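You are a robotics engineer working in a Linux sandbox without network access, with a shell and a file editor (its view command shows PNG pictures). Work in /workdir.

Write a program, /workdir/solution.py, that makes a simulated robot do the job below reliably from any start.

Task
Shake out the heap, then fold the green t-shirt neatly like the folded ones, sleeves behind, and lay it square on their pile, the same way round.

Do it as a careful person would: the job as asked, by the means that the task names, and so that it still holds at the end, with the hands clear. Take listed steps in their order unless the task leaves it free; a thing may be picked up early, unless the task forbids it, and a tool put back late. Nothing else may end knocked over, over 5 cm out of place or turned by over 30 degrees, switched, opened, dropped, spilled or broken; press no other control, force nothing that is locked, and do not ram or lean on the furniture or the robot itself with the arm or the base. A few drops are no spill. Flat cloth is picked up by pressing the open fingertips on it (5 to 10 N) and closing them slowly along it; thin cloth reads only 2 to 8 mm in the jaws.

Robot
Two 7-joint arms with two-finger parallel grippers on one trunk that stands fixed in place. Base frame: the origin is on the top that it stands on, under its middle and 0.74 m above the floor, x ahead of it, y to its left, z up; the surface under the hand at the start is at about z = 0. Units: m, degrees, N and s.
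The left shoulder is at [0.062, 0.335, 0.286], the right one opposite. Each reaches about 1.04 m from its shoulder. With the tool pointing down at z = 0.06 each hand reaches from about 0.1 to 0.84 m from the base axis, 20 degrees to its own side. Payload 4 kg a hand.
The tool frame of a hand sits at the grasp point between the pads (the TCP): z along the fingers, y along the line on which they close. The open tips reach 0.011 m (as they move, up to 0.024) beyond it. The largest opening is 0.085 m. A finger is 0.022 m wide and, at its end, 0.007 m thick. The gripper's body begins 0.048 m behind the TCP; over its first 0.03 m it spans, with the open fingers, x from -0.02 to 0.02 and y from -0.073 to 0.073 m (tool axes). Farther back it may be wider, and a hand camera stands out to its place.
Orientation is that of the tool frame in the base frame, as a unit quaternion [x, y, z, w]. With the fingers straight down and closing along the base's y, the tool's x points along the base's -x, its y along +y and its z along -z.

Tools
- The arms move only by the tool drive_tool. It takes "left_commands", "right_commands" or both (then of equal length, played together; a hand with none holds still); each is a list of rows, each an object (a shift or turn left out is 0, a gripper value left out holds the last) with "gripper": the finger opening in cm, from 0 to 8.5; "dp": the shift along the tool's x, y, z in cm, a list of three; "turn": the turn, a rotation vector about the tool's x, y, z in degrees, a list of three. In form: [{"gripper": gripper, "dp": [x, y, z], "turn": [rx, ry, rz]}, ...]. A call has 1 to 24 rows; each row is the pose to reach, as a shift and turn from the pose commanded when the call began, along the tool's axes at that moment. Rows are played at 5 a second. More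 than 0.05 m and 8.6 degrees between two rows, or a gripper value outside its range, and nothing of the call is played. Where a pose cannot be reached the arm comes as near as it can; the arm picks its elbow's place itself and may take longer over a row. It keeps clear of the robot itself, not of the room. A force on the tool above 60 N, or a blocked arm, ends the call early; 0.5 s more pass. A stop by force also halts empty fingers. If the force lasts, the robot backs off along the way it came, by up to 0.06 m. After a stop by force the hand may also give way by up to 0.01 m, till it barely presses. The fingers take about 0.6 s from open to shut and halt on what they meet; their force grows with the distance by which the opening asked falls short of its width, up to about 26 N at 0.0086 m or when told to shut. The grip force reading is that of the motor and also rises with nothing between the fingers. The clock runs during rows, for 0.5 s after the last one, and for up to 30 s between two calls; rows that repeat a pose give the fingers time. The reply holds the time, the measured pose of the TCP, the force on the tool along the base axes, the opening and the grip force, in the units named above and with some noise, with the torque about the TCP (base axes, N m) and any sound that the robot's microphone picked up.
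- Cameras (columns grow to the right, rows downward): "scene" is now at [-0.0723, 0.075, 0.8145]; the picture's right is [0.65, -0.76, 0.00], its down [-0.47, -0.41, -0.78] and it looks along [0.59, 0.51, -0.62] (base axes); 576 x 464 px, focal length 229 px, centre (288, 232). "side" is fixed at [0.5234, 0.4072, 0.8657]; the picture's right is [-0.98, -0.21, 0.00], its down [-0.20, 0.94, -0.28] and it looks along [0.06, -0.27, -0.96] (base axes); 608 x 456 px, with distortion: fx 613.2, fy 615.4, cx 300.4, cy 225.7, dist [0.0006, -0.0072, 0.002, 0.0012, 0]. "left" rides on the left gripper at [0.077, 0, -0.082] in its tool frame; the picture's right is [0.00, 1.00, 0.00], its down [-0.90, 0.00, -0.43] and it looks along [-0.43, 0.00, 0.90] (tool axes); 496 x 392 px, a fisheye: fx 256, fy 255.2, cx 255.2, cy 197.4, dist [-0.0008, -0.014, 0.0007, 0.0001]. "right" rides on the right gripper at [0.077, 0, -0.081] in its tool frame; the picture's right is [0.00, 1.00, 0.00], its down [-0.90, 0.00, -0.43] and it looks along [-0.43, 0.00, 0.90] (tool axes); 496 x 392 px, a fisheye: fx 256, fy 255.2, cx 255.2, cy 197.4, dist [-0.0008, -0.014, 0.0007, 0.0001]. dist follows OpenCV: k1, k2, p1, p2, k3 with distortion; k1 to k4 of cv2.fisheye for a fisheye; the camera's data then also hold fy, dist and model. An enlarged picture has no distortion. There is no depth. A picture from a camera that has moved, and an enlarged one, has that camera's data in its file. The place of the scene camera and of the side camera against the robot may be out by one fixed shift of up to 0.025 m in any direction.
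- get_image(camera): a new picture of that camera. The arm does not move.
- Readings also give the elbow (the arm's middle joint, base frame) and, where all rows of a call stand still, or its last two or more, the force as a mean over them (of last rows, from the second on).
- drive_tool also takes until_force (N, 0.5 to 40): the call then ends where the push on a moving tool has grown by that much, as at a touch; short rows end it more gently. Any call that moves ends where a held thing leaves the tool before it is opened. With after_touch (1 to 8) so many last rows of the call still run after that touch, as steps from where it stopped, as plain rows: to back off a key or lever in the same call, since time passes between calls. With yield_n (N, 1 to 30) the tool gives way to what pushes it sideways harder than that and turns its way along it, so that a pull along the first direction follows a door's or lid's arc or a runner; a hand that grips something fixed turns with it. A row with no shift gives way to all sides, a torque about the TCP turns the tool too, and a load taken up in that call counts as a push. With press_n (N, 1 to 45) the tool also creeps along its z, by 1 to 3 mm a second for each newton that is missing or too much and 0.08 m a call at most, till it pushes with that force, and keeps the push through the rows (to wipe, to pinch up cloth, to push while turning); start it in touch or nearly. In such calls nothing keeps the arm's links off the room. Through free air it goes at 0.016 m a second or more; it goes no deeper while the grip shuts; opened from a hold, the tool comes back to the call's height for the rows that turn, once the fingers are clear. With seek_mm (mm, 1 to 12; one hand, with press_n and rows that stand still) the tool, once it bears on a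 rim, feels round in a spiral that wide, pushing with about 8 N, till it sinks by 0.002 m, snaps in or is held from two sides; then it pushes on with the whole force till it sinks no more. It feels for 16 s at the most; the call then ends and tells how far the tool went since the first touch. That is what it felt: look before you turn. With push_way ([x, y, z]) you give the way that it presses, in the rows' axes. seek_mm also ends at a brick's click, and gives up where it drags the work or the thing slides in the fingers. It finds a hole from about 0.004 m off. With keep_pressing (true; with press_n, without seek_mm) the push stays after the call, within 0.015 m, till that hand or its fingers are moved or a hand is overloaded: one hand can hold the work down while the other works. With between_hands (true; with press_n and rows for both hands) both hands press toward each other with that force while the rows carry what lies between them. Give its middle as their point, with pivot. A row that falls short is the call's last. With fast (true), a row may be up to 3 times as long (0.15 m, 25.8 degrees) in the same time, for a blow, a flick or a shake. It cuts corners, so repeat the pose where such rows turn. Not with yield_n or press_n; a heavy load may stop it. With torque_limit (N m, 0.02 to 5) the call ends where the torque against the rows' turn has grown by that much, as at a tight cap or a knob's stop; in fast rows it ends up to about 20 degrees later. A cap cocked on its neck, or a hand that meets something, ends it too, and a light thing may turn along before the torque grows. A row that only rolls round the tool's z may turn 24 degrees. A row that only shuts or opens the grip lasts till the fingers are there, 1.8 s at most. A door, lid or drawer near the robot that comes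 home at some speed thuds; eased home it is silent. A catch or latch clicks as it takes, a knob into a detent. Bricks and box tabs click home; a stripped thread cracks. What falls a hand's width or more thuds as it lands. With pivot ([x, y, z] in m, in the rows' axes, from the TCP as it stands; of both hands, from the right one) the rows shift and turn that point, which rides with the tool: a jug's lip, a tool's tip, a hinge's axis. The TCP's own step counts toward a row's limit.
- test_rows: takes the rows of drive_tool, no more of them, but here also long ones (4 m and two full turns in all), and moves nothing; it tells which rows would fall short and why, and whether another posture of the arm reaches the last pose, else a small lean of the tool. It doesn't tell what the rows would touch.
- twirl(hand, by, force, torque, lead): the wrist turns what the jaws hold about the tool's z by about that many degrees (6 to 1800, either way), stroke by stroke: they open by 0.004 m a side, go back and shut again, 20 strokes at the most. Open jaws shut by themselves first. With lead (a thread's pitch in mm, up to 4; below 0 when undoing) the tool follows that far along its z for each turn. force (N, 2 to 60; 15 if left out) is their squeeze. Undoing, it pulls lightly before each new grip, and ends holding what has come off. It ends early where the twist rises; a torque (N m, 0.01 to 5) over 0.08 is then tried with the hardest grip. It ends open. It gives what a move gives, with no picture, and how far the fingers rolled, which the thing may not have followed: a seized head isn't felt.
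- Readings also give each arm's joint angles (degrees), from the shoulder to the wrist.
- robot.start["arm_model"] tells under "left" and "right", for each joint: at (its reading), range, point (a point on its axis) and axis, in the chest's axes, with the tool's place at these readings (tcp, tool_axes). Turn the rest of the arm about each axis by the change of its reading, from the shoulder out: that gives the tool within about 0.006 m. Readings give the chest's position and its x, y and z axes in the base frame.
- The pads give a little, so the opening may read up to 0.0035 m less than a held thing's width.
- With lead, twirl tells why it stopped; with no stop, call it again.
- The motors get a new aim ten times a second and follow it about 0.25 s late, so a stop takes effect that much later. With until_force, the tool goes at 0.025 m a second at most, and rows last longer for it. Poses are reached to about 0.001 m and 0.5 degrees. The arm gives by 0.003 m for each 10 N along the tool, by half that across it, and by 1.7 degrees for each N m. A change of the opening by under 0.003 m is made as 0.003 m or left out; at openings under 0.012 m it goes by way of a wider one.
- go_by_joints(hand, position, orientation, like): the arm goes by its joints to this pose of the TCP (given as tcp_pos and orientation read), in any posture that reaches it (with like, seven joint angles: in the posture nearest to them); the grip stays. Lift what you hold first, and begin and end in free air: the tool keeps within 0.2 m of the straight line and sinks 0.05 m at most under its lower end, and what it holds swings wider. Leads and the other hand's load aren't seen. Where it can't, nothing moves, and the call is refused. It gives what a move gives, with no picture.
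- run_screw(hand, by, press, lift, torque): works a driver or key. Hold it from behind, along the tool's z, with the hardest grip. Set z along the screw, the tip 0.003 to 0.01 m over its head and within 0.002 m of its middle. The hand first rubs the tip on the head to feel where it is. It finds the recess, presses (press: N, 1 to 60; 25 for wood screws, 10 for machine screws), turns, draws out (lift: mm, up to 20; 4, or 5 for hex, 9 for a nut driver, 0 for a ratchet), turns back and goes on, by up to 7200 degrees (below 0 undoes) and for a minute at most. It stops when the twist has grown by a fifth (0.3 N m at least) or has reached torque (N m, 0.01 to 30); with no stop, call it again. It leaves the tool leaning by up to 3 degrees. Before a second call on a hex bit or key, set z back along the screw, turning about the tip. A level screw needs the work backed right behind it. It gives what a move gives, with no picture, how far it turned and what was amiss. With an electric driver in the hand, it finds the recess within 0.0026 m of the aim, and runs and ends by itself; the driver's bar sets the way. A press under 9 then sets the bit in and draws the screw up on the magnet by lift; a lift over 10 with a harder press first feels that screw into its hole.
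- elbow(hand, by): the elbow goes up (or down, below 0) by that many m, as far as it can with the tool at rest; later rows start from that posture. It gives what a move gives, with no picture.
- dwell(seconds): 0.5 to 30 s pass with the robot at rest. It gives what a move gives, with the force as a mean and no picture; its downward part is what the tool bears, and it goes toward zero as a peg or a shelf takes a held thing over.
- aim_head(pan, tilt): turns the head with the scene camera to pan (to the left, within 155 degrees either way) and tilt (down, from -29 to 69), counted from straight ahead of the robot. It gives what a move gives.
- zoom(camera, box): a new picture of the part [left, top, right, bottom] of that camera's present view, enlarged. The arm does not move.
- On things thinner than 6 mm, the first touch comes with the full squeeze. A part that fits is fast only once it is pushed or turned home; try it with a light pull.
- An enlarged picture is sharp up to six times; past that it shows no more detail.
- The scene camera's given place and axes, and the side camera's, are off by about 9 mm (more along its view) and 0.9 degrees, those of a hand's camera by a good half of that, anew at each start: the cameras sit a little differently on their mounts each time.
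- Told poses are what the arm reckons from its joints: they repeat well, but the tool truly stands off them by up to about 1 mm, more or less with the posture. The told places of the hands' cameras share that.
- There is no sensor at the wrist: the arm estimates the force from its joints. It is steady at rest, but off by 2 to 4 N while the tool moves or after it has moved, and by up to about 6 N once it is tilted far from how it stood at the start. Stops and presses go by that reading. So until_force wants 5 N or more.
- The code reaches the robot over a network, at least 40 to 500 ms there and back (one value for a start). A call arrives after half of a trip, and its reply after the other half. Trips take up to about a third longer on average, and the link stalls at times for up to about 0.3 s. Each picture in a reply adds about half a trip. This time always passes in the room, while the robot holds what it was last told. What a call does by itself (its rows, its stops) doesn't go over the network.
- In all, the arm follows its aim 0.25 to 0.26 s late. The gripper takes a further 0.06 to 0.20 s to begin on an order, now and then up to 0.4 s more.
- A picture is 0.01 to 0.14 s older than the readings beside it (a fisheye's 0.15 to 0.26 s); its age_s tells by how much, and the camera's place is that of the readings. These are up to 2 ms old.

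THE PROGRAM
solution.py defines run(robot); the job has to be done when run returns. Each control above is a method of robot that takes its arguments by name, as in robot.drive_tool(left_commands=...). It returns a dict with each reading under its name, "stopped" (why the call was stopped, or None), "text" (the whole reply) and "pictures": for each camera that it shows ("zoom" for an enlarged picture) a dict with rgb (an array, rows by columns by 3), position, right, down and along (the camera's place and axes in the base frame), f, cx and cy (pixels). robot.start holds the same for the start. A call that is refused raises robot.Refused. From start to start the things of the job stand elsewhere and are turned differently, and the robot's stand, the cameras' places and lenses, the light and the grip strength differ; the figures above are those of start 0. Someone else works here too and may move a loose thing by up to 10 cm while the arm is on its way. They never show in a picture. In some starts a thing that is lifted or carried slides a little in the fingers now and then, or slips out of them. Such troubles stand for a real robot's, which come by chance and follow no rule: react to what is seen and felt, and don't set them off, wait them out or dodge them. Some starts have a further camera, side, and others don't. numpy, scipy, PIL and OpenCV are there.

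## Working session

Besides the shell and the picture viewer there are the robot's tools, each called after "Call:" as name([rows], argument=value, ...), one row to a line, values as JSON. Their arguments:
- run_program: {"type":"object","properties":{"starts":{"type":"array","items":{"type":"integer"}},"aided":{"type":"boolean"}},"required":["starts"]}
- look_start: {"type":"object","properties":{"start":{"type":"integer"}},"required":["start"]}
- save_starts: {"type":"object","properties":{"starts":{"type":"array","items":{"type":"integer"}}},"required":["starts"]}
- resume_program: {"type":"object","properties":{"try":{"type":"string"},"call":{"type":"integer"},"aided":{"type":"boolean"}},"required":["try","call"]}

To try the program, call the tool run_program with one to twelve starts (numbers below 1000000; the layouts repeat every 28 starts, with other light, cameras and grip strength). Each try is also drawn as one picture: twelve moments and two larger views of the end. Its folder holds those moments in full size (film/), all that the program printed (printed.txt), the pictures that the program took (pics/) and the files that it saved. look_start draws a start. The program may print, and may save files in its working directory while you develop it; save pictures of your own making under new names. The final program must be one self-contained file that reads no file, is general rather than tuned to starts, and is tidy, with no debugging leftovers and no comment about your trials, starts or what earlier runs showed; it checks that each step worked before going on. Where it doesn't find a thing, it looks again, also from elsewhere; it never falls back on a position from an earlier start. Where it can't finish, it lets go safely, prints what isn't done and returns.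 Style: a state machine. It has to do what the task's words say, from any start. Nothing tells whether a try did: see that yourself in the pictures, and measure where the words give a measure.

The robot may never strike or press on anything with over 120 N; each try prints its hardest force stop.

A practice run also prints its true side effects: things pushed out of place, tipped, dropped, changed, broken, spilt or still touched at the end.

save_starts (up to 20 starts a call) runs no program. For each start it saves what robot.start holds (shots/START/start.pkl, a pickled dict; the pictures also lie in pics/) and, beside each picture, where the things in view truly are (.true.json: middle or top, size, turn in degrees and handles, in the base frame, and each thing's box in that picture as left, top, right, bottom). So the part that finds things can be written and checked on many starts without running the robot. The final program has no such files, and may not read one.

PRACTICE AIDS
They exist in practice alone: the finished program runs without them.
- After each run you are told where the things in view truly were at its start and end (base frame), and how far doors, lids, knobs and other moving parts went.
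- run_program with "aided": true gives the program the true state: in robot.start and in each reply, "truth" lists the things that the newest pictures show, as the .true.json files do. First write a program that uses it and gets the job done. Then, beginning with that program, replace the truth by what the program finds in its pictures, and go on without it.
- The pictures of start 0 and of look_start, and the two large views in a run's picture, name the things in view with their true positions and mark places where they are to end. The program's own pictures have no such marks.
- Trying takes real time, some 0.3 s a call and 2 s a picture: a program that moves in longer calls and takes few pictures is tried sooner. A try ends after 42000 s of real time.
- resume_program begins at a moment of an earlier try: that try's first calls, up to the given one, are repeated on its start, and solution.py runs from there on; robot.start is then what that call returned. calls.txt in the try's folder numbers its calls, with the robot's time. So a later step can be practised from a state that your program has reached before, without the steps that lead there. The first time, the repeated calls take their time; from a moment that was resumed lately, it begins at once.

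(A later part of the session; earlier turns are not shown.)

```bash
        """Fold the hem up to the shoulders."""
        axis, length = self.axis, self.shirt.length
        corners = self.corner_bites(axis, 0.016, 0.027, thick=0.003)
        line = axis.world((0, length - PILE_SIZE[1] - 0.01))
        self.hands.fold({'left': corners[-1], 'right': corners[1]}, self.outline, line, axis.up,
                        {h: 0.02 for h in HANDS}, 0.03, widen=self.v.hem_widen)
        self.where = axis.world((0, length - PILE_SIZE[1] / 2 - PINCH_DRAG))
        self.v.expect(Frame(self.where, axis.up).world(PILE_LINE))  #DBG
        return self.inspect_pack

    # Stacking

    def pack_bites(self):
        """Bites at the folded edge, for hands that will lay the shirt face up."""
        corners = self.corner_bites(self.pack.fold, 0.02, self.v.pack_deep, thick=0.005)
        side = 1 if self.turned_over else -1
        return {'left': corners[side], 'right': corners[-side]}

    def inspect_pack(self):
        self.check, self.undone = self.inspect_pack, 'the folded shirt is not on the pile'
        self.see_tray()
        self.pack = pack = Pack(self.see_shirt(0.22, 0.012), self.axis.up)
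        if pack.length > 0.33 or (max(pack.misfit, pack.stray) > 0.035 and self.tries['shake_out'] < 3):
            return self.inspect
        room, lean = turn_over_room(self.pile(), *[b.at for b in self.pack_bites().values()])
        log('DIRECT room', room, 'lean', lean)  #DBG
        return self.stack if room > 0 and (lean < 26 or self.tray_home) else self.fetch_tray

    def fetch_tray(self):
        """Draw the tray to where both hands reach over the pile."""
        places = [b.at for b in self.pack_bites().values()]
        goal = self.bench.tray_target(self.eye, self.outline, *places)
        log('PLAN tray', goal.origin, goal.up, np.array(self.tray.offset_to(goal)), np.array(turn_over_room(goal, *places)))  #DBG
        if turn_over_room(goal, *places)[0] < 0:
            return self.stack
        self.tray_home = self.tray_home or self.tray
        self.hands.slide_tray(self.eye, self.tray, goal)
        self.place_tray(goal)
        self.v.tray(goal)  #DBG
        return self.inspect_pack

    def stack(self):
        """Lift the pack by its folded edge and lay it, collar first and face up, on the pile."""
        self.v.next_lay()  #DBG
        bites, tab = self.pack_bites(), self.v.pack_deep + self.deeper

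        def end():
            return self.pile().moved(*-self.lay_error).moved(0, tab + 0.003 - self.pack.length / 2)

        span = norm(bites['left'].at - bites['right'].at) + self.v.pack_widen
        carry = Carry(self.hands, bites, self.outline, end(), 1, span, self.pack.length - tab, self.v.pack_drag, PILE_TOP)
        carry.lift()
        self.rig.picture('scene')  #DBG
        self.glance_at_tray()
        carry.end = end()
        carry.lay(self.v.pack_height, self.v.pack_sweep)
        self.turned_over = True
        self.v.expect(self.pile().world(PILE_LINE))  #DBG
        return self.inspect_stack

    def inspect_stack(self):
        self.check, self.undone = self.inspect_stack, 'the shirt does not lie neatly on the pile'
        self.outline = Outline.of_shirt(self.see_tray(), self.tray.origin, PILE_TOP + 0.012)
        log('LOOK inspect_stack call', self.rig.n)  #DBG
        self.where = self.outline.centre
        if not self.outline.whole:
            return self.inspect
        self.pack = pack = Pack(self.outline, self.pile().up)
        error = np.array(self.pile().offset_to(pack.middle))
        beyond = np.abs(error[:2]) + np.abs([pack.width, pack.length] - np.array(PILE_SIZE)) / 2 + 0.1 * np.radians(abs(error[2]))
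        log('STACK error', error, 'beyond', beyond, 'lay_error', self.lay_error)  #DBG
        neat = beyond.max() < 0.018 and pack.misfit < 0.023 and pack.stray < 0.015
        self.undone = None if neat else self.undone
        within = not self.tries['return_tray'] and self.tries['stack'] < 3
        if within and (not neat or self.v.again()):
            self.lay_error += 0.6 * np.clip(error, [-0.02, -0.02, -6], [0.02, 0.02, 6])
            return self.stack
        return self.return_tray if self.tray_home and self.tray_is_away() else None

    def return_tray(self):
        """Slide the tray back to where it stood."""
        if self.tray_is_away():
            self.hands.slide_tray(self.eye, self.tray, self.tray_home)
            self.place_tray(self.tray_home)
            self.v.tray(self.tray_home)  #DBG
        else:
            self.tray_home = None
        return self.check


def run(robot):
    Job(robot).run()
E
cat > src/g_dbg.py <<'E'
from f_job import *  #CUT
FLAT = mirrored([(0.161, 0), (0.161, 0.26), (0.205, 0.243), (0.247, 0.322), (0.132, 0.39), (0.064, 0.424), (0.052, 0.438), (0.03, 0.43), (0, 0.427)][::-1])
MODE = 'full'
class variants:
    def __init__(s, job):
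        s.job, s.robot = job, job.rig.robot; s.fake = type(s.robot).__name__ == 'Fake3'
        m = re.search(r'(\d+)$', os.getcwd()); s.start = int(m.group(1)) if m else 0
        s.rng = np.random.default_rng(s.start); s.lays = 0
        s.spread_sweep, s.side_sweep, s.hem_widen = 0.015, 0.012, 0.003
        s.pack_deep, s.pack_widen, s.pack_drag, s.pack_height, s.pack_sweep = 0.034, 0.004, 0.05, 0.012, 0.0
    def expect(s, poly, up=None, flip=False, open=False):
        if s.fake: s.robot.expect(poly, up, flip, open)
    def tray(s, goal):
        if s.fake: s.robot.move_tray(goal)
    def next_lay(s): s.lays += 1
    def again(s): return False
    def cut(s, name, state):
        j = s.job
        if MODE == 'survey' and name == 'survey' and state == j.inspect:
            j.inspect(); j.where0 = j.where
            t = j.tray; j.tray_home = t
            up = t.up + (-45 if t.origin[1] > 0.35 else -35 if t.origin[1] > 0 else 0)
            goal = Frame(t.origin + ([-0.0, 0] if t.origin[1] < 0.35 else 0.0), up)
            return None
        return state
E
cat > dev/build.py <<'E'
"""python3 dev/build.py [clean] [NAME=value ...]: joins src/ into solution.py"""
import sys, glob, re
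clean = 'clean' in sys.argv; out = []
for f in sorted(glob.glob('/workdir/src/?_*.py')):
    if clean and 'dbg' in f: continue
    L = [l for l in open(f).read().split('\n') if not l.endswith('#CUT') and not (clean and l.endswith('#DBG'))]
    out.append('\n'.join(L).strip('\n'))
text = '\n\n\n'.join(out) + '\n'
for a in sys.argv[1:]:
    if '=' in a: k, v = a.split('='); text, n = re.subn(rf'(?m)^{k} = .*$', f'{k} = {v!r}', text); assert n == 1
open(sys.argv[-1] if sys.argv[-1].endswith('.py') and len(sys.argv) > 1 else '/workdir/solution.py', 'w').write(text); compile(text, 'solution', 'exec'); print(text.count('\n'), 'lines')
E
cat > dev/dry3.py <<'E'
"""Kinematic dry run of a built program on a layout, with drawn pictures."""
import sys; sys.path.insert(0,'/workdir/dev')
import os, time, pickle, glob, json, traceback, importlib.util, numpy as np, cv2
from fake import Fake
spec = importlib.util.spec_from_file_location('S', '/tmp/sol.py'); S = importlib.util.module_from_spec(spec); spec.loader.exec_module(S)
globals().update({k: v for k, v in vars(S).items() if not k.startswith('__')})
LAY = pickle.load(open('/workdir/dev/layouts.pkl', 'rb'))
class Fake3(Fake):
    def __init__(s, i):
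        super().__init__(i % 28); s.i = i; L = LAY[i % 28]; s.st['stopped'] = None
        th = {t['name']: t for t in s.st['truth']}; c, up = L['tray'][1], L['tray'][2]
        if 'folded yellow t-shirt' in th: up = th['folded yellow t-shirt']['yaw'] + 90; c = th['folded yellow t-shirt']['centre'][:2]
        elif abs(wrap(up + 90)) > 90: up += 180
        s.pile = s.home = Frame(c, up); s.table = L['table']; s.trays = []
        g = th.get('green t-shirt', {'own_corners': [[*L['green'], 0]] * 2 + [[*(L['green'] + d), 0] for d in ([0.1, 0], [-0.1, 0])]})
        A, B = np.array(g['own_corners'])[2:, :2]; d = np.linalg.norm(A - B)
        s.cloth = Frame(A, angle_of(B - A)).world(mirrored([(0, -0.02), (0.08, d / 2), (0, d + 0.02)]))
        s.mount = {}
        for h in ('left', 'right'):
            v = View(s.start['pictures'][h]); T = Rot.from_quat(s.start[h + '_orientation']).as_matrix()
            s.mount[h] = (T.T @ (v.at - s.start[h + '_tcp_pos']), T.T @ v.axes, v.pic)
        s.err = np.array([0.003, -0.004, 0.004, 0.005, -0.006, 0.004]); s.trace = []; s.face_up = True; s.open = False
        S.collar_mark = lambda view, neck: 2.2 if s.face_up else 0.9
    def expect(s, poly, up, flip, open):
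        s.cloth = poly; s.trace.append(poly)
        if up is not None: s.face_up = not up
        if flip: s.face_up = not s.face_up
    def move_tray(s, goal):
        if np.linalg.norm(s.cloth.mean(0) - s.pile.origin) < 0.08: s.cloth = goal.world(s.pile.local(s.cloth))
        s.pile = Frame(goal.origin, goal.up); s.trays.append(s.pile)
    def go_by_joints(s, hand, position, orientation, like):
        json.dumps([position, orientation, like]); s.st['clock'] = round(s.st['clock'] + 4, 1)
        if abs(like[6]) > 170: print('!!! J7', hand, like)
        w = np.array(position) - 0.309 * Rot.from_quat(orientation).apply([0, 0, 1]) - [0.06, 0.33 if hand == 'left' else -0.33, 0.286]
        if not 0.245 < np.linalg.norm(w) < 0.733: print('!!! REACH joints', hand, position)
        return super().go_by_joints(hand, position, orientation, like)
    def cam(s, camera):
        if camera == 'scene': return View(s.start['pictures']['scene'])
        o, ax, pic = s.mount[camera]; T = Rot.from_quat(s.st[camera + '_orientation']).as_matrix(); r, d, a = (T @ ax).T
        return View({**pic, 'position': s.st[camera + '_tcp_pos'] + T @ o, 'right': r, 'down': d, 'along': a})
    def paint(s, pic, shape):
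        pic = {**pic, 'rgb': np.zeros((*shape, 3), np.uint8) + np.uint8([140, 95, 60])}; true = View(pic, s.err)
        uv = np.stack(np.meshgrid(np.arange(shape[1]), np.arange(shape[0])), -1); on = np.linalg.norm(s.cloth.mean(0) - s.pile.origin) < 0.08
        G = Grid((-0.4, -1.1), (1.2, 1.1), 0.001); d = true.rays(uv) @ true.axes.T
        for poly, h, col in ((s.table, 0, (220, 170, 90)), (s.pile.world(rectangle(TRAY_SIZE)), 0.012, (90, 55, 40)), (s.pile.world(PILE_LINE), 0.04, (215, 170, 55)), (s.cloth, 0.004 + 0.056 * on, (80, 135, 90))) if 1 else ():
            xy = true.at[:2] + d[..., :2] * (h - true.at[2]) / np.minimum(d[..., 2:], -1e-6)
            m = np.zeros((2201, 1601), np.uint8); cv2.fillPoly(m, [np.rint((poly - [-0.4, -1.1]) * 16000).astype(np.int32)], 1, shift=4)
            c = np.clip(np.rint((xy - [-0.4, -1.1]) * 1000), 0, [1600, 2200]).astype(int); pic['rgb'][m[c[..., 1], c[..., 0]] > 0] = col
        return pic
    def get_image(s, camera):
        v = s.cam(camera); return {'text': '', 'pictures': {camera: s.paint(v.pic, v.rgb.shape[:2])}}
    def zoom(s, camera, box):
        v = s.cam(camera); l, t, rr, b = box; assert rr > l + 5 and b > t + 5, box
        rays = v.rays(np.array([[(l + rr) / 2, (t + b) / 2], [l, (t + b) / 2], [rr, (t + b) / 2]])) @ v.axes.T
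        a = rays[0]; r = np.cross(v.axes[:, 1], a); r /= np.linalg.norm(r); d = np.cross(a, r)
        return {'text': '', 'pictures': {'zoom': s.paint({'position': v.at, 'right': r, 'down': d, 'along': a, 'f': 248 / np.tan(np.arccos(rays[1] @ rays[2]) / 2), 'cx': 248, 'cy': 248}, (496, 496))}}
def draw(f):
    im = np.full((270, 270, 3), 255, np.uint8)
    px = lambda p: np.rint(np.stack([135 - (np.atleast_2d(p)[:, 1] - 0.1) * 190, 230 - np.atleast_2d(p)[:, 0] * 190], -1)).astype(np.int32)
    cv2.fillPoly(im, [px(f.table)], (150, 210, 240)); cv2.fillPoly(im, [px(f.home.world(rectangle(TRAY_SIZE)))], (40, 60, 110))
    for q in ((0, 0), (0.06, 0.33), (0.06, -0.33)): cv2.circle(im, tuple(map(int, px(q)[0])), 9, (0, 0, 0), -1)
    for k, p in enumerate(f.trace): cv2.polylines(im, [px(p)], True, [(255, 0, 0), (0, 150, 0), (0, 0, 255), (200, 0, 200)][k % 4])
    for t in f.trays[:1]: cv2.polylines(im, [px(t.world(rectangle(TRAY_SIZE)))], True, (0, 0, 0), 2)
    cv2.putText(im, str(f.i), (5, 25), 0, 0.7, (0, 0, 0), 2); return im
if __name__ == '__main__':
    for i in map(int, sys.argv[2:]):
        os.makedirs(f'/tmp/dry/{i}', exist_ok=True); os.chdir(f'/tmp/dry/{i}'); os.system('rm -f debug.txt log.jsonl')
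        f = Fake3(i); t = time.time(); print('== start', i, flush=True)
        try: S.run(f)
        except Exception: traceback.print_exc()
        print('cpu %.1f' % (time.time() - t), flush=True); os.system(f"grep -E '{sys.argv[1]}' debug.txt | cut -c1-150"); cv2.imwrite('plan.png', draw(f))
E
python3 dev/build.py /tmp/sol.py && python3 dev/dry3.py 'PLAN|DRAG|FIX|DIRECT|ready|FAILED|STACK|TRAY|PILE' 0 2>&1 | tail -50
```

```text
1501 lines
== start 0
/tmp/sol.py:559: RuntimeWarning: invalid value encountered in divide
  share = np.clip((arm * to).sum(-1) / (arm * arm).sum(-1), 0, 1)
The shirt lies folded on the pile.
clock 381.7 {'survey': 1, 'fetch': 1, 'shake_out': 1, 'spread': 3, 'fold_side': 2, 'fold_hem': 1, 'fetch_tray': 1, 'stack': 1, 'return_tray': 1}
cpu 20.8
TRAY call 9 1.0 [0.401 0.53 ] 141.6
PILE 0.994 [  0.001   0.001 179.656]
DRAG 0.057
PLAN shake 0.075 [0.2  0.09] -10.0
TRAY call 43 1.0 [0.397 0.539] 141.2
PILE 0.994 [-0.001  0.    -0.013]
FIX [ 0.196 -1.21   0.076  1.048 -0.292  0.033] rms 0.322 before 2.255
TRAY call 49 1.0 [0.403 0.537] 141.2
PILE 0.995 [-0.    -0.    -0.048]
TRAY call 54 1.0 [0.402 0.537] 141.2
PILE 0.995 [-0.    -0.    -0.014]
PLAN final 0.071 [ 0.275 -0.015] 40.0 side 1 span 0.3 rooms [0.034 0.031] 0.027
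PLAN swap 0.064 [ 0.335 -0.12 ] 65.0 side -1 span 0.3 rooms [0.024 0.045] 0.003
PLAN final 0.071 [ 0.275 -0.015] 40.0 side 1 span 0.3 rooms [0.034 0.031] 0.027
ready True room 0.027 0.027
TRAY call 142 1.0 [0.402 0.537] 141.2
PILE 0.993 [-0.    -0.    -0.023]
DIRECT room -0.118 lean 44.938
PLAN tray [0.38 0.48] 271.2 [  0.058   0.018 -50.   ] [ 0.004 52.087]
TRAY call 154 1.0 [0.38 0.48] 91.6
PILE 0.992 [ 0.     0.    -0.237]
DIRECT room 0.004 lean 52.058
TRAY call 172 1.0 [0.38 0.48] 91.6
PILE 0.0 None
STACK error [0.    0.    0.276] beyond [0.005 0.003] lay_error [0. 0. 0.]
TRAY call 182 1.0 [0.402 0.536] 141.6
PILE 0.0 None
STACK error [-0.001 -0.001  0.482] beyond [0.005 0.004] lay_error [0. 0. 0.]
```

```bash
cd /workdir && wc -l src/*.py && cat src/a_vis.py
```

```text
  235 src/a_vis.py
  237 src/b_cloth.py
  228 src/c_rig.py
  154 src/d_plan.py
  213 src/e_hands.py
  403 src/f_job.py
   25 src/g_dbg.py
 1495 total
"""Shake out the green t-shirt, fold it like the ones on the pile and lay it on them.

The shirt is shaken out by two tips of the heap, spread face down by its hem and folded: both sides in,
then the hem up. Both hands turn it over onto the pile, whose tray is drawn within their reach for that
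and then put back. Lengths are in m, angles in degrees, places in the base frame.
"""
import collections
import functools
import itertools
import math
import json, os, re, time  #DBG

import cv2
import numpy as np
from scipy.ndimage import gaussian_filter1d, map_coordinates
from scipy.optimize import least_squares
from scipy.spatial import cKDTree
from scipy.spatial.transform import Rotation as Rot


def log(*a):  #DBG
    with open('debug.txt', 'a') as f, np.printoptions(precision=3, suppress=True, linewidth=200, legacy='1.25'): print(*[round(float(x), 3) if isinstance(x, (float, np.floating)) else x for x in a], file=f)  #DBG
#DBG
#DBG
class Failed(Exception):
    """A step did not do what it should."""


# ---------------------------------------------------------------- Geometry

def norm(v):
    return np.linalg.norm(v, axis=-1)


def unit(deg):
    a = np.radians(deg)
    return np.stack([np.cos(a), np.sin(a)], -1)


def angle_of(v):
    v = np.asarray(v)
    return np.degrees(np.arctan2(v[..., 1], v[..., 0]))


def wrap(deg):
    return (deg + 180.0) % 360.0 - 180.0


def turned(points, deg):
    c, s = unit(deg)
    return np.asarray(points, float) @ np.array([[c, s], [-s, c]])


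def trace(corners, step=0.01):
    """Evenly spaced points along a broken line."""
    corners = np.asarray(corners, float)
    run = np.append(0, norm(np.diff(corners, axis=0)).cumsum())
    at = np.linspace(0, run[-1], int(run[-1] / step) + 1)
    return np.column_stack([np.interp(at, run, corners[:, k]) for k in (0, 1)])


def mirrored(half):
    half = np.asarray(half, float)
    return np.vstack([half[::-1] * [-1, 1], half])


def rectangle(size):
    return np.array([[1, 1], [-1, 1], [-1, -1], [1, -1], [1, 1]]) * np.array(size) / 2


class Frame:
    """Axes on the table: y runs in the direction `up`, x to the right of it. The origin may be many points."""

    def __init__(self, origin, up):
        self.origin, self.up = np.asarray(origin, float), float(up)

    def world(self, local):
        return self.origin + turned(local, self.up - 90)

    def local(self, world):
        return turned(np.asarray(world) - self.origin, 90 - self.up)

    def moved(self, x=0.0, y=0.0, turn=0.0):
        return Frame(self.world((x, y)), self.up + turn)

    def offset_to(self, other):
        return (*self.local(other.origin), wrap(other.up - self.up))

    def toward(self, other, share):
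        return Frame(self.origin + share * (other.origin - self.origin), self.up + share * wrap(other.up - self.up))


class Grid:
    """A top-down raster: columns run along x, rows along y."""

    def __init__(self, low, high, res):
        self.low, self.res = np.array(low, float), res
        self.cols, self.rows = np.rint((np.array(high) - self.low) / res).astype(int) + 1
        self.xy = self.world(np.stack(np.meshgrid(np.arange(self.cols), np.arange(self.rows)), -1))

    @classmethod
    def around(cls, centre, half, res):
        return cls(np.array(centre) - half, np.array(centre) + half, res)

    def world(self, cells):
        return self.low + np.asarray(cells) * self.res

    def cells(self, xy):
        return (np.asarray(xy) - self.low) / self.res

    def read(self, image, xy):
        c = np.rint(self.cells(xy)).astype(int)
        return image[np.clip(c[..., 1], 0, self.rows - 1), np.clip(c[..., 0], 0, self.cols - 1)]

    def fill(self, polygon):
        mask = np.zeros((self.rows, self.cols), np.uint8)
        return cv2.fillPoly(mask, [np.rint(self.cells(polygon) * 16).astype(np.int32)], 1, shift=4)

    def depth(self, mask):
        """Distance to the mask's edge, above zero inside."""
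        mask = mask.astype(np.uint8)
        inner = cv2.distanceTransform(mask, cv2.DIST_L2, 5)
        outer = cv2.distanceTransform(1 - mask, cv2.DIST_L2, 5)
        return np.where(mask > 0, inner - 0.5, 0.5 - outer) * self.res


ROOM = Grid((-0.3, -1.0), (1.1, 1.0), 0.01)


# ---------------------------------------------------------------- Pictures

class View:
    """A picture with its camera; `fix` is a shift and a turn of the camera in its own axes."""

    def __init__(self, pic, fix=None):
        self.pic, self.rgb = pic, np.asarray(pic['rgb'])
        self.axes = Rot.from_matrix(np.array([pic['right'], pic['down'], pic['along']], float).T).as_matrix()
        self.at = np.array(pic['position'], float)
        if fix is not None:
            self.at = self.at + self.axes @ fix[:3]
            self.axes = self.axes @ Rot.from_rotvec(fix[3:]).as_matrix()
        self.focal = np.array([pic['f'], pic.get('fy', pic['f'])], float)
        self.centre = np.array([pic['cx'], pic['cy']], float) - 0.5
        self.fisheye = pic.get('model') == 'fisheye'

    def bend(self, theta):
        return np.polyval([*self.pic['dist'][::-1], 1.0], theta * theta)

    def pixels(self, xy, z):
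        xy = np.asarray(xy, float)
        d = (np.concatenate([xy, np.full_like(xy[..., :1], z)], -1) - self.at) @ self.axes
        if self.fisheye:
            r = np.maximum(norm(d[..., :2]), 1e-9)
            theta = np.minimum(np.arctan2(r, d[..., 2]), 1.3)
            scale = theta * self.bend(theta) / r
        else:
            scale = 1 / np.maximum(d[..., 2], 1e-3)
        return self.centre + self.focal * d[..., :2] * scale[..., None]

    def rays(self, pixels):
        """Unit rays through the pixels, in the camera's own axes."""
        q = (np.asarray(pixels, float) - self.centre) / self.focal
        r = np.maximum(norm(q), 1e-9)[..., None]
        theta = r if self.fisheye else np.arctan(r)
        for _ in range(5 if self.fisheye else 0):
            theta = r / self.bend(theta)
        return np.concatenate([q / r * np.sin(theta), np.cos(theta)], -1)

    def on_plane(self, pixels, z):
        d = self.rays(pixels) @ self.axes.T
        return self.at[:2] + d[..., :2] * (z - self.at[2]) / np.minimum(d[..., 2:], -1e-6)

    def top_down(self, xy, z=0.0):
        """The picture's colours at a raster of places at height z, and where it has anything to show."""
        uv = self.pixels(xy, z).astype(np.float32)
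        seen = ((uv > 1) & (uv < np.array(self.rgb.shape[1::-1]) - 2)).all(-1)
        if self.fisheye:
            seen &= norm((uv - self.centre) / self.focal) < 1.0
        return cv2.remap(self.rgb, uv[..., 0], uv[..., 1], cv2.INTER_LINEAR, borderMode=cv2.BORDER_REPLICATE), seen


def log_colour(rgb, blur=1.0):
    return np.log(cv2.GaussianBlur(rgb.astype(np.float32), (0, 0), blur) + 8.0)


def green_mask(rgb, blur=0.8):
    c = log_colour(rgb, blur)
    return (c[..., 1] - c[..., 0] > 0.07) & (c[..., 1] - c[..., 2] > 0.03) & (rgb[..., 1] > 22)


def warm_mask(rgb):
    c = log_colour(rgb)
    return (c[..., 0] - c[..., 2] > 0.25) & (c[..., 0] > c[..., 1]) & (rgb[..., 0] > 40)


def yellowness(rgb):
    c = log_colour(rgb)
    return c[..., 1] - 0.5 * (c[..., 0] + c[..., 2])


def opened(mask, size):
    return cv2.morphologyEx(mask.astype(np.uint8), cv2.MORPH_OPEN, np.ones((size, size)))


def blobs(mask):
    count, labels, stats, _ = cv2.connectedComponentsWithStats(mask.astype(np.uint8))
    return [labels == i for i in sorted(range(1, count), key=lambda i: -stats[i, cv2.CC_STAT_AREA])[:4]]


def rim_of(mask):
    contours, _ = cv2.findContours(mask.astype(np.uint8), cv2.RETR_EXTERNAL, cv2.CHAIN_APPROX_NONE)
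    return max(contours, key=cv2.contourArea)[:, 0].astype(float) if contours else np.zeros((0, 2))


def camera_fix(pics, z):
    """The shift and turn of a hand's camera under which its pictures of the lying shirt agree."""
    rims = [gaussian_filter1d(rim_of(green_mask(np.asarray(p['rgb']))), 2, axis=0, mode='wrap') for p in pics]
    usual = np.array([0.003] * 3 + [0.005] * 3)

    def misfit(fix, slack):
        curves = [View(p, fix * usual).on_plane(rim, z) for p, rim in zip(pics, rims)]
        gaps = []
        for curve, other in zip(curves, curves[1:] + curves[:1]):
            near = cKDTree(other).query(curve[::8])[1]
            along = np.roll(other, -2, 0)[near] - np.roll(other, 2, 0)[near]
            gap = curve[::8] - other[near]
            gaps.append((gap[:, 0] * along[:, 1] - gap[:, 1] * along[:, 0]) / (norm(along) + 1e-9))
        gaps = np.concatenate(gaps)
        return np.append(np.arctan(gaps / slack) * slack / 0.001 * math.sqrt(20 / len(gaps)), fix)

    fix = np.zeros(6)
    for slack in (0.01, 0.002):
        fix = least_squares(misfit, fix, args=(slack,), max_nfev=25).x
    log('FIX', fix, 'rms', norm(misfit(fix, 0.002)[:-6]) / math.sqrt(20), 'before', norm(misfit(0 * fix, 0.002)[:-6]) / math.sqrt(20))  #DBG
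    return fix * usual * (np.abs(fix).max() < 4.5)
```

```bash
cd /workdir && cat src/b_cloth.py
```

```text
from a_vis import *  #CUT
# ---------------------------------------------------------------- The things on the table

BODY_WIDTH = 0.322
PILE_SIZE, PILE_TOP = (0.188, 0.228), 0.048
TRAY_SIZE, TRAY_TOP = (0.25, 0.30), 0.014
HEM_LINE = trace(mirrored([(0, 0), (BODY_WIDTH / 2, 0.004), (BODY_WIDTH / 2 - 0.004, 0.2)]))
NECK_LINE = trace(mirrored([(0, -0.011), (0.03, -0.008), (0.052, 0), (0.064, -0.014), (0.09, -0.025)]), 0.004)
PILE_LINE = trace(mirrored([(0, -0.113), (0.084, -0.108), (0.091, 0.02), (0.09, 0.089), (0.064, 0.098),
                            (0.051, 0.111), (0.03, 0.102), (0, 0.099)]), 0.005)


class Outline:
    """The silhouette of one thing, seen from above."""

    def __init__(self, view, grid, z, mask, seen):
        self.view, self.grid, self.z = view, grid, z
        self.points = grid.world(rim_of(mask))
        mask = grid.fill(self.points) if len(self.points) else np.zeros_like(mask)
        self.field = cv2.GaussianBlur(grid.depth(mask).astype(np.float32), (0, 0), 1.0)
        self.area = mask.sum() * grid.res ** 2
        self.centre = grid.xy[mask > 0].mean(0) if self.area else grid.xy.mean((0, 1))
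        inside = cv2.erode(seen.astype(np.uint8), np.ones((5, 5)), borderValue=0)
        self.whole = self.area > 0.008 and (grid.read(inside, self.points) == 0).sum() < 8

    @classmethod
    def of_shirt(cls, view, centre, z):
        grid = Grid.around(centre, 0.44, 0.002)
        rgb, seen = view.top_down(grid.xy, z)
        return cls(view, grid, z, opened(green_mask(rgb, 0.6) & seen, 3), seen)

    def depth(self, xy):
        cells = self.grid.cells(xy)
        return map_coordinates(self.field, [cells[..., 1], cells[..., 0]], order=1, mode='nearest')

    def match(self, frame, line, slack):
        """The share of a line that runs along the outline."""
        return float(np.mean(np.exp(-0.5 * (self.depth(frame.world(line)) / slack) ** 2)))

    def settle(self, frame, line, slack):
        """Move the frame till the line lies on the outline."""
        def moved(p):
            return frame.moved(p[0], p[1], p[2] * 300)
        return moved(least_squares(lambda p: self.depth(moved(p).world(line)), np.zeros(3),
                                   loss='cauchy', f_scale=slack, x_scale=0.01, max_nfev=30).x)

    def seek(self, line, foot, slack):
        """The frame in which the line fits best; `foot` is the y at which its lower edge runs."""
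        smooth = gaussian_filter1d(self.points, 12, axis=0, mode='wrap')
        along = angle_of(np.roll(smooth, -1, 0) - np.roll(smooth, 1, 0))
        frames = [Frame(p, a - 90).moved(0, -foot) for p, a in zip(self.points[::4], along[::4])]
        frames.sort(key=lambda f: -self.match(f, line, 2 * slack))
        return max((self.settle(f, line, slack) for f in frames[:16]), key=lambda f: self.match(f, line, slack))

    def ends(self, frame, axis, sign, steps):
        """Where the outline ends along one axis of the frame, at these values of the other."""
        local = frame.local(self.points)
        near = np.abs(local[:, 1 - axis] - np.asarray(steps)[:, None]) < 0.003
        return sign * np.where(near, sign * local[:, axis], -0.5).max(1)

    def side(self, frame, sign, low, high):
        return float(np.median(self.ends(frame, 0, sign, np.linspace(low, high, 9))))

    def foot(self, frame, x, half=0.006):
        return float(np.median(self.ends(frame, 1, -1, np.linspace(x - half, x + half, 9))))

    def centred(self, frame, low, high):
        """The frame moved onto the middle line between the two sides."""
        steps = np.linspace(low, high, 15)
        slope, shift = np.polyfit(steps, (self.ends(frame, 0, -1, steps) + self.ends(frame, 0, 1, steps)) / 2, 1)
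        return frame.moved(shift, 0, -math.degrees(math.atan(slope)))

    def tips(self):
        """Pairs of far-apart corners that stick out, the best first; a corner is (point, inward direction)."""
        points = self.points[::2]
        ring = 0.035 * unit(np.arange(0, 360, 10))
        inside = self.depth(points[:, None] + ring) > 0
        sharp, inward = 1 - inside.mean(1), angle_of((inside[..., None] * ring).sum(1))
        picks = []
        for k in np.argsort(-sharp - 0.3 * norm(points - self.centre)):
            if (sharp[k] > 0.56 or len(picks) < 3) and all(norm(points[k] - points[j]) > 0.04 for j in picks):
                picks.append(k)
        pairs = sorted(itertools.combinations(picks, 2),
                       key=lambda p: -norm(points[p[0]] - points[p[1]]) - 0.3 * (sharp[p[0]] + sharp[p[1]]))
        return [[(points[k], inward[k]) for k in pair] for pair in pairs]

    def still_at(self, view, place):
        """Whether a new picture shows the cloth round this place where it was."""
        xy = Grid.around(place, 0.04, 0.002).xy
        rgb, seen = view.top_down(xy, self.z)
        depth = self.depth(xy)
        wrong = seen & ((green_mask(rgb) & (depth < -0.02)) | (warm_mask(rgb) & (depth > 0.015)))
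        log('still', wrong.mean(), seen.mean())  #DBG
        return wrong.mean() < 0.12


class Shirt:
    """What an outline tells of the unfolded shirt: its hem and, if it lies open, its neck and which face is up."""

    def __init__(self, outline):
        self.hem = outline.seek(HEM_LINE, 0.0, 0.008)
        hem_fit = outline.match(self.hem, HEM_LINE, 0.01)
        width = outline.side(self.hem, 1, 0.015, 0.04) - outline.side(self.hem, -1, 0.015, 0.04)
        top = np.median(outline.ends(self.hem, 1, 1, np.linspace(-0.06, 0.06, 25)))
        necks = [outline.settle(self.hem.moved(x, top + 0.008), NECK_LINE, 0.003) for x in np.linspace(-0.04, 0.04, 5)]
        neck = max(necks, key=lambda f: outline.match(f, NECK_LINE, 0.003))
        neck_fit = outline.match(neck, NECK_LINE, 0.005)
        self.axis = Frame(self.hem.origin, angle_of(neck.origin - self.hem.origin))
        self.length = norm(neck.origin - self.hem.origin)
        skew = abs(wrap(self.axis.up - self.hem.up))
        self.shows_hem = hem_fit > 0.72 and abs(width - BODY_WIDTH) < 0.035
        self.lies_open = self.shows_hem and self.length > 0.385 and neck_fit > 0.7
        self.smooth = self.lies_open and hem_fit > 0.85 and self.length > 0.41 and skew < 4
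        self.face_up = collar_mark(outline.view, neck) > 1.6 if self.lies_open else None
        log('SHIRT hem', hem_fit, 'width', width, 'neck', neck_fit, 'len', self.length, 'skew', skew, 'mark', collar_mark(outline.view, neck), 'at', self.axis.origin, self.axis.up)  #DBG


def collar_mark(view, neck):
    """How plainly the two deep arcs of a front neckband show below the neck, against the cloth's grain."""
    local = Grid((-0.09, -0.1), (0.09, 0.0), 0.001)
    grey = np.log(view.top_down(neck.world(local.xy), 0.003)[0].astype(np.float32).sum(2) + 20)
    dark = cv2.GaussianBlur(grey, (0, 0), 4.0) - cv2.GaussianBlur(grey, (0, 0), 1.0)
    dark = np.clip(dark / (1.48 * np.median(np.abs(dark[:60])) + 1e-4), -3, 3)
    arc, deep = unit(np.linspace(205, 335, 60)), np.arange(0.036, 0.0661, 0.001)[:, None, None]
    best = 0.0
    for shift, wide in itertools.product(np.arange(-0.012, 0.0121, 0.002), np.arange(0.036, 0.0581, 0.002)):
        inner = arc * np.dstack([np.full_like(deep, wide), deep]) + [shift, 0]
        best = max(best, (local.read(dark, inner).mean(1) + local.read(dark, inner + 0.0135 * arc).mean(1)).max())
    return float(best)


class Pack:
    """What an outline tells of the folded shirt, whose collar points roughly in the direction `up`."""

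    def __init__(self, outline, up):
        frame = outline.centred(outline.centred(Frame(outline.centre, up), -0.06, 0.05), -0.08, 0.06)
        self.fold = frame.moved(0, outline.foot(frame, 0.0, 0.06))
        local = self.fold.local(outline.points)
        self.width = outline.side(frame, 1, -0.08, 0.06) - outline.side(frame, -1, -0.08, 0.06)
        self.length = local[:, 1].max()
        self.middle = self.fold.moved(0, self.length / 2)
        self.stray = max(np.abs(local[:, 0]).max() - self.width / 2, -local[:, 1].min())
        self.misfit = max(abs(self.width - PILE_SIZE[0]), abs(self.length - PILE_SIZE[1]))
        self.filled = outline.area / (self.width * self.length)
        log('PACK', self.fold.origin, self.fold.up, 'size', self.width, self.length, 'stray', self.stray, 'filled', self.filled)  #DBG


def find_tray(view):
    """The best dark frame round something lighter: its score and, roughly, its axes."""
    rgb, seen = view.top_down(ROOM.xy, TRAY_TOP)
    shade = yellowness(rgb) + 0.3 * log_colour(rgb).mean(-1)
    shade = np.where(seen, shade, np.median(shade[seen])).astype(np.float32)
    kernel, (a, b) = Grid.around((0, 0), 0.21, ROOM.res), np.array(TRAY_SIZE) / 2 - 0.012

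    def mean(up, centre, size):
        patch = kernel.fill(turned(rectangle(size) + centre, up - 90)).astype(np.float32)
        return cv2.filter2D(shade, -1, patch / patch.sum())

    found = []
    for up in range(0, 180, 6):
        sides = [mean(up, (s * a, 0), (0.01, 2 * b)) for s in (-1, 1)] + [mean(up, (0, s * b), (2 * a, 0.01)) for s in (-1, 1)]
        score = mean(up, (0, 0), (0.15, 0.19)) - 0.5 * (np.max(sides, 0) + np.mean(sides, 0))
        score[~seen | (norm(ROOM.xy) > 1.0)] = -1
        found.append((float(score.max()), Frame(ROOM.xy.reshape(-1, 2)[score.argmax()], up)))
    return max(found, key=lambda f: f[0])


def fit_tray(view):
    """The share of the tray's rim that shows as a step from dark to light, and the tray's exact axes."""
    frame = find_tray(view)[1]
    grid = Grid.around(frame.origin, 0.26, 0.001)
    light = log_colour(view.top_down(grid.xy, TRAY_TOP - 0.002)[0], 1.5).mean(-1)
    rim = trace(rectangle(TRAY_SIZE), 0.008)
    rim = rim[np.abs(rim / TRAY_SIZE).min(1) < 0.4]
    outward = np.trunc(rim / TRAY_SIZE * 2.01)

    def steps(f):
        return grid.read(light, f.world(rim + 0.003 * outward)) - grid.read(light, f.world(rim - 0.003 * outward))

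    for count, step in ((6, 0.003), (3, 0.001)):
        near = np.arange(-count, count + 1) * step
        frame = max((frame.moved(x, y, 400 * t) for x, y, t in itertools.product(near, near, near)),
                    key=lambda f: np.clip(steps(f), 0, 0.7).mean())
    return float((steps(frame) > 0.15).mean()), frame


def find_pile(view, centre):
    """How well the outline of the pile's top shirt fits, and its axes, y toward the collar."""
    grid, z = Grid.around(centre, 0.2, 0.002), PILE_TOP - 0.008
    rgb, seen = view.top_down(grid.xy, z)
    tint = np.where(green_mask(rgb), 0, yellowness(rgb))
    middle = np.median(tint[norm(grid.xy - centre) < 0.05])
    found = [(0.0, None)]
    for share in (0.8, 0.65, 0.5, 0.35):
        for blob in blobs(opened((tint > share * middle) & seen, 3)):
            outline = Outline(view, grid, z, blob, seen)
            if 0.028 < outline.area < 0.048:
                frame = outline.seek(PILE_LINE, -0.113, 0.003)
                found.append((outline.match(frame, PILE_LINE, 0.004), frame))
    return max(found, key=lambda f: f[0])


def find_table(views, known, along):
    """The table as a rectangle with blunt corners that holds the robot's foot and the known points."""
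    votes = np.zeros((ROOM.rows, ROOM.cols), np.float32)
    inner = ROOM.fill(cv2.convexHull(np.float32([(0, 0), *known]))[:, 0]) > 0
    for view in views:
        rgb, seen = view.top_down(ROOM.xy)
        seen &= warm_mask(rgb)
        if (seen & inner).sum() > 100:
            tint = yellowness(rgb)
            votes += seen * np.clip((tint - np.percentile(tint[seen & inner], 60) + 0.06) / 0.03, -1, 1)
    votes = np.where(inner, 1, np.clip(votes, -1, 1) - 0.1).astype(np.float32)
    local = Grid((0, -0.9), (1.1, 0.9), 0.01)
    middle, found = local.rows // 2, []
    ahead = along + 90 * round(wrap(angle_of(np.mean(known, 0)) - along) / 90)
    for deg in np.arange(ahead - 15, ahead + 15.1, 1.0):
        sums = ROOM.read(votes, turned(local.xy, deg)).cumsum(1)
        left, right = sums[middle:].cumsum(0), sums[middle - 1::-1].cumsum(0)
        total = left.max(0) + right.max(0)
        far = int(total.argmax())
        found.append((total[far], deg, far * 0.01, left[:, far].argmax() * 0.01, -0.01 - right[:, far].argmax() * 0.01))
    _, deg, far, left, right = max(found)
    cut = 0.07
    return turned([(-0.3, left), (far - cut, left), (far, left - cut), (far, right + cut), (far - cut, right), (-0.3, right)], deg)


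def find_green(views):
    """Where the largest green patch within reach lies, roughly; None if there is none."""
    found = []
    for view in views:
        rgb, seen = view.top_down(ROOM.xy, 0.03)
        near = (norm(ROOM.xy) < 1.0) & (ROOM.xy[..., 0] > -0.1)
        for blob in blobs(green_mask(rgb, 0.5) & seen & near)[:1]:
            if blob.sum() * ROOM.res ** 2 > 0.006:
                found.append(ROOM.xy[blob].mean(0))
    return min(found, key=lambda p: norm(np.array(found) - p).sum()) if found else None
```

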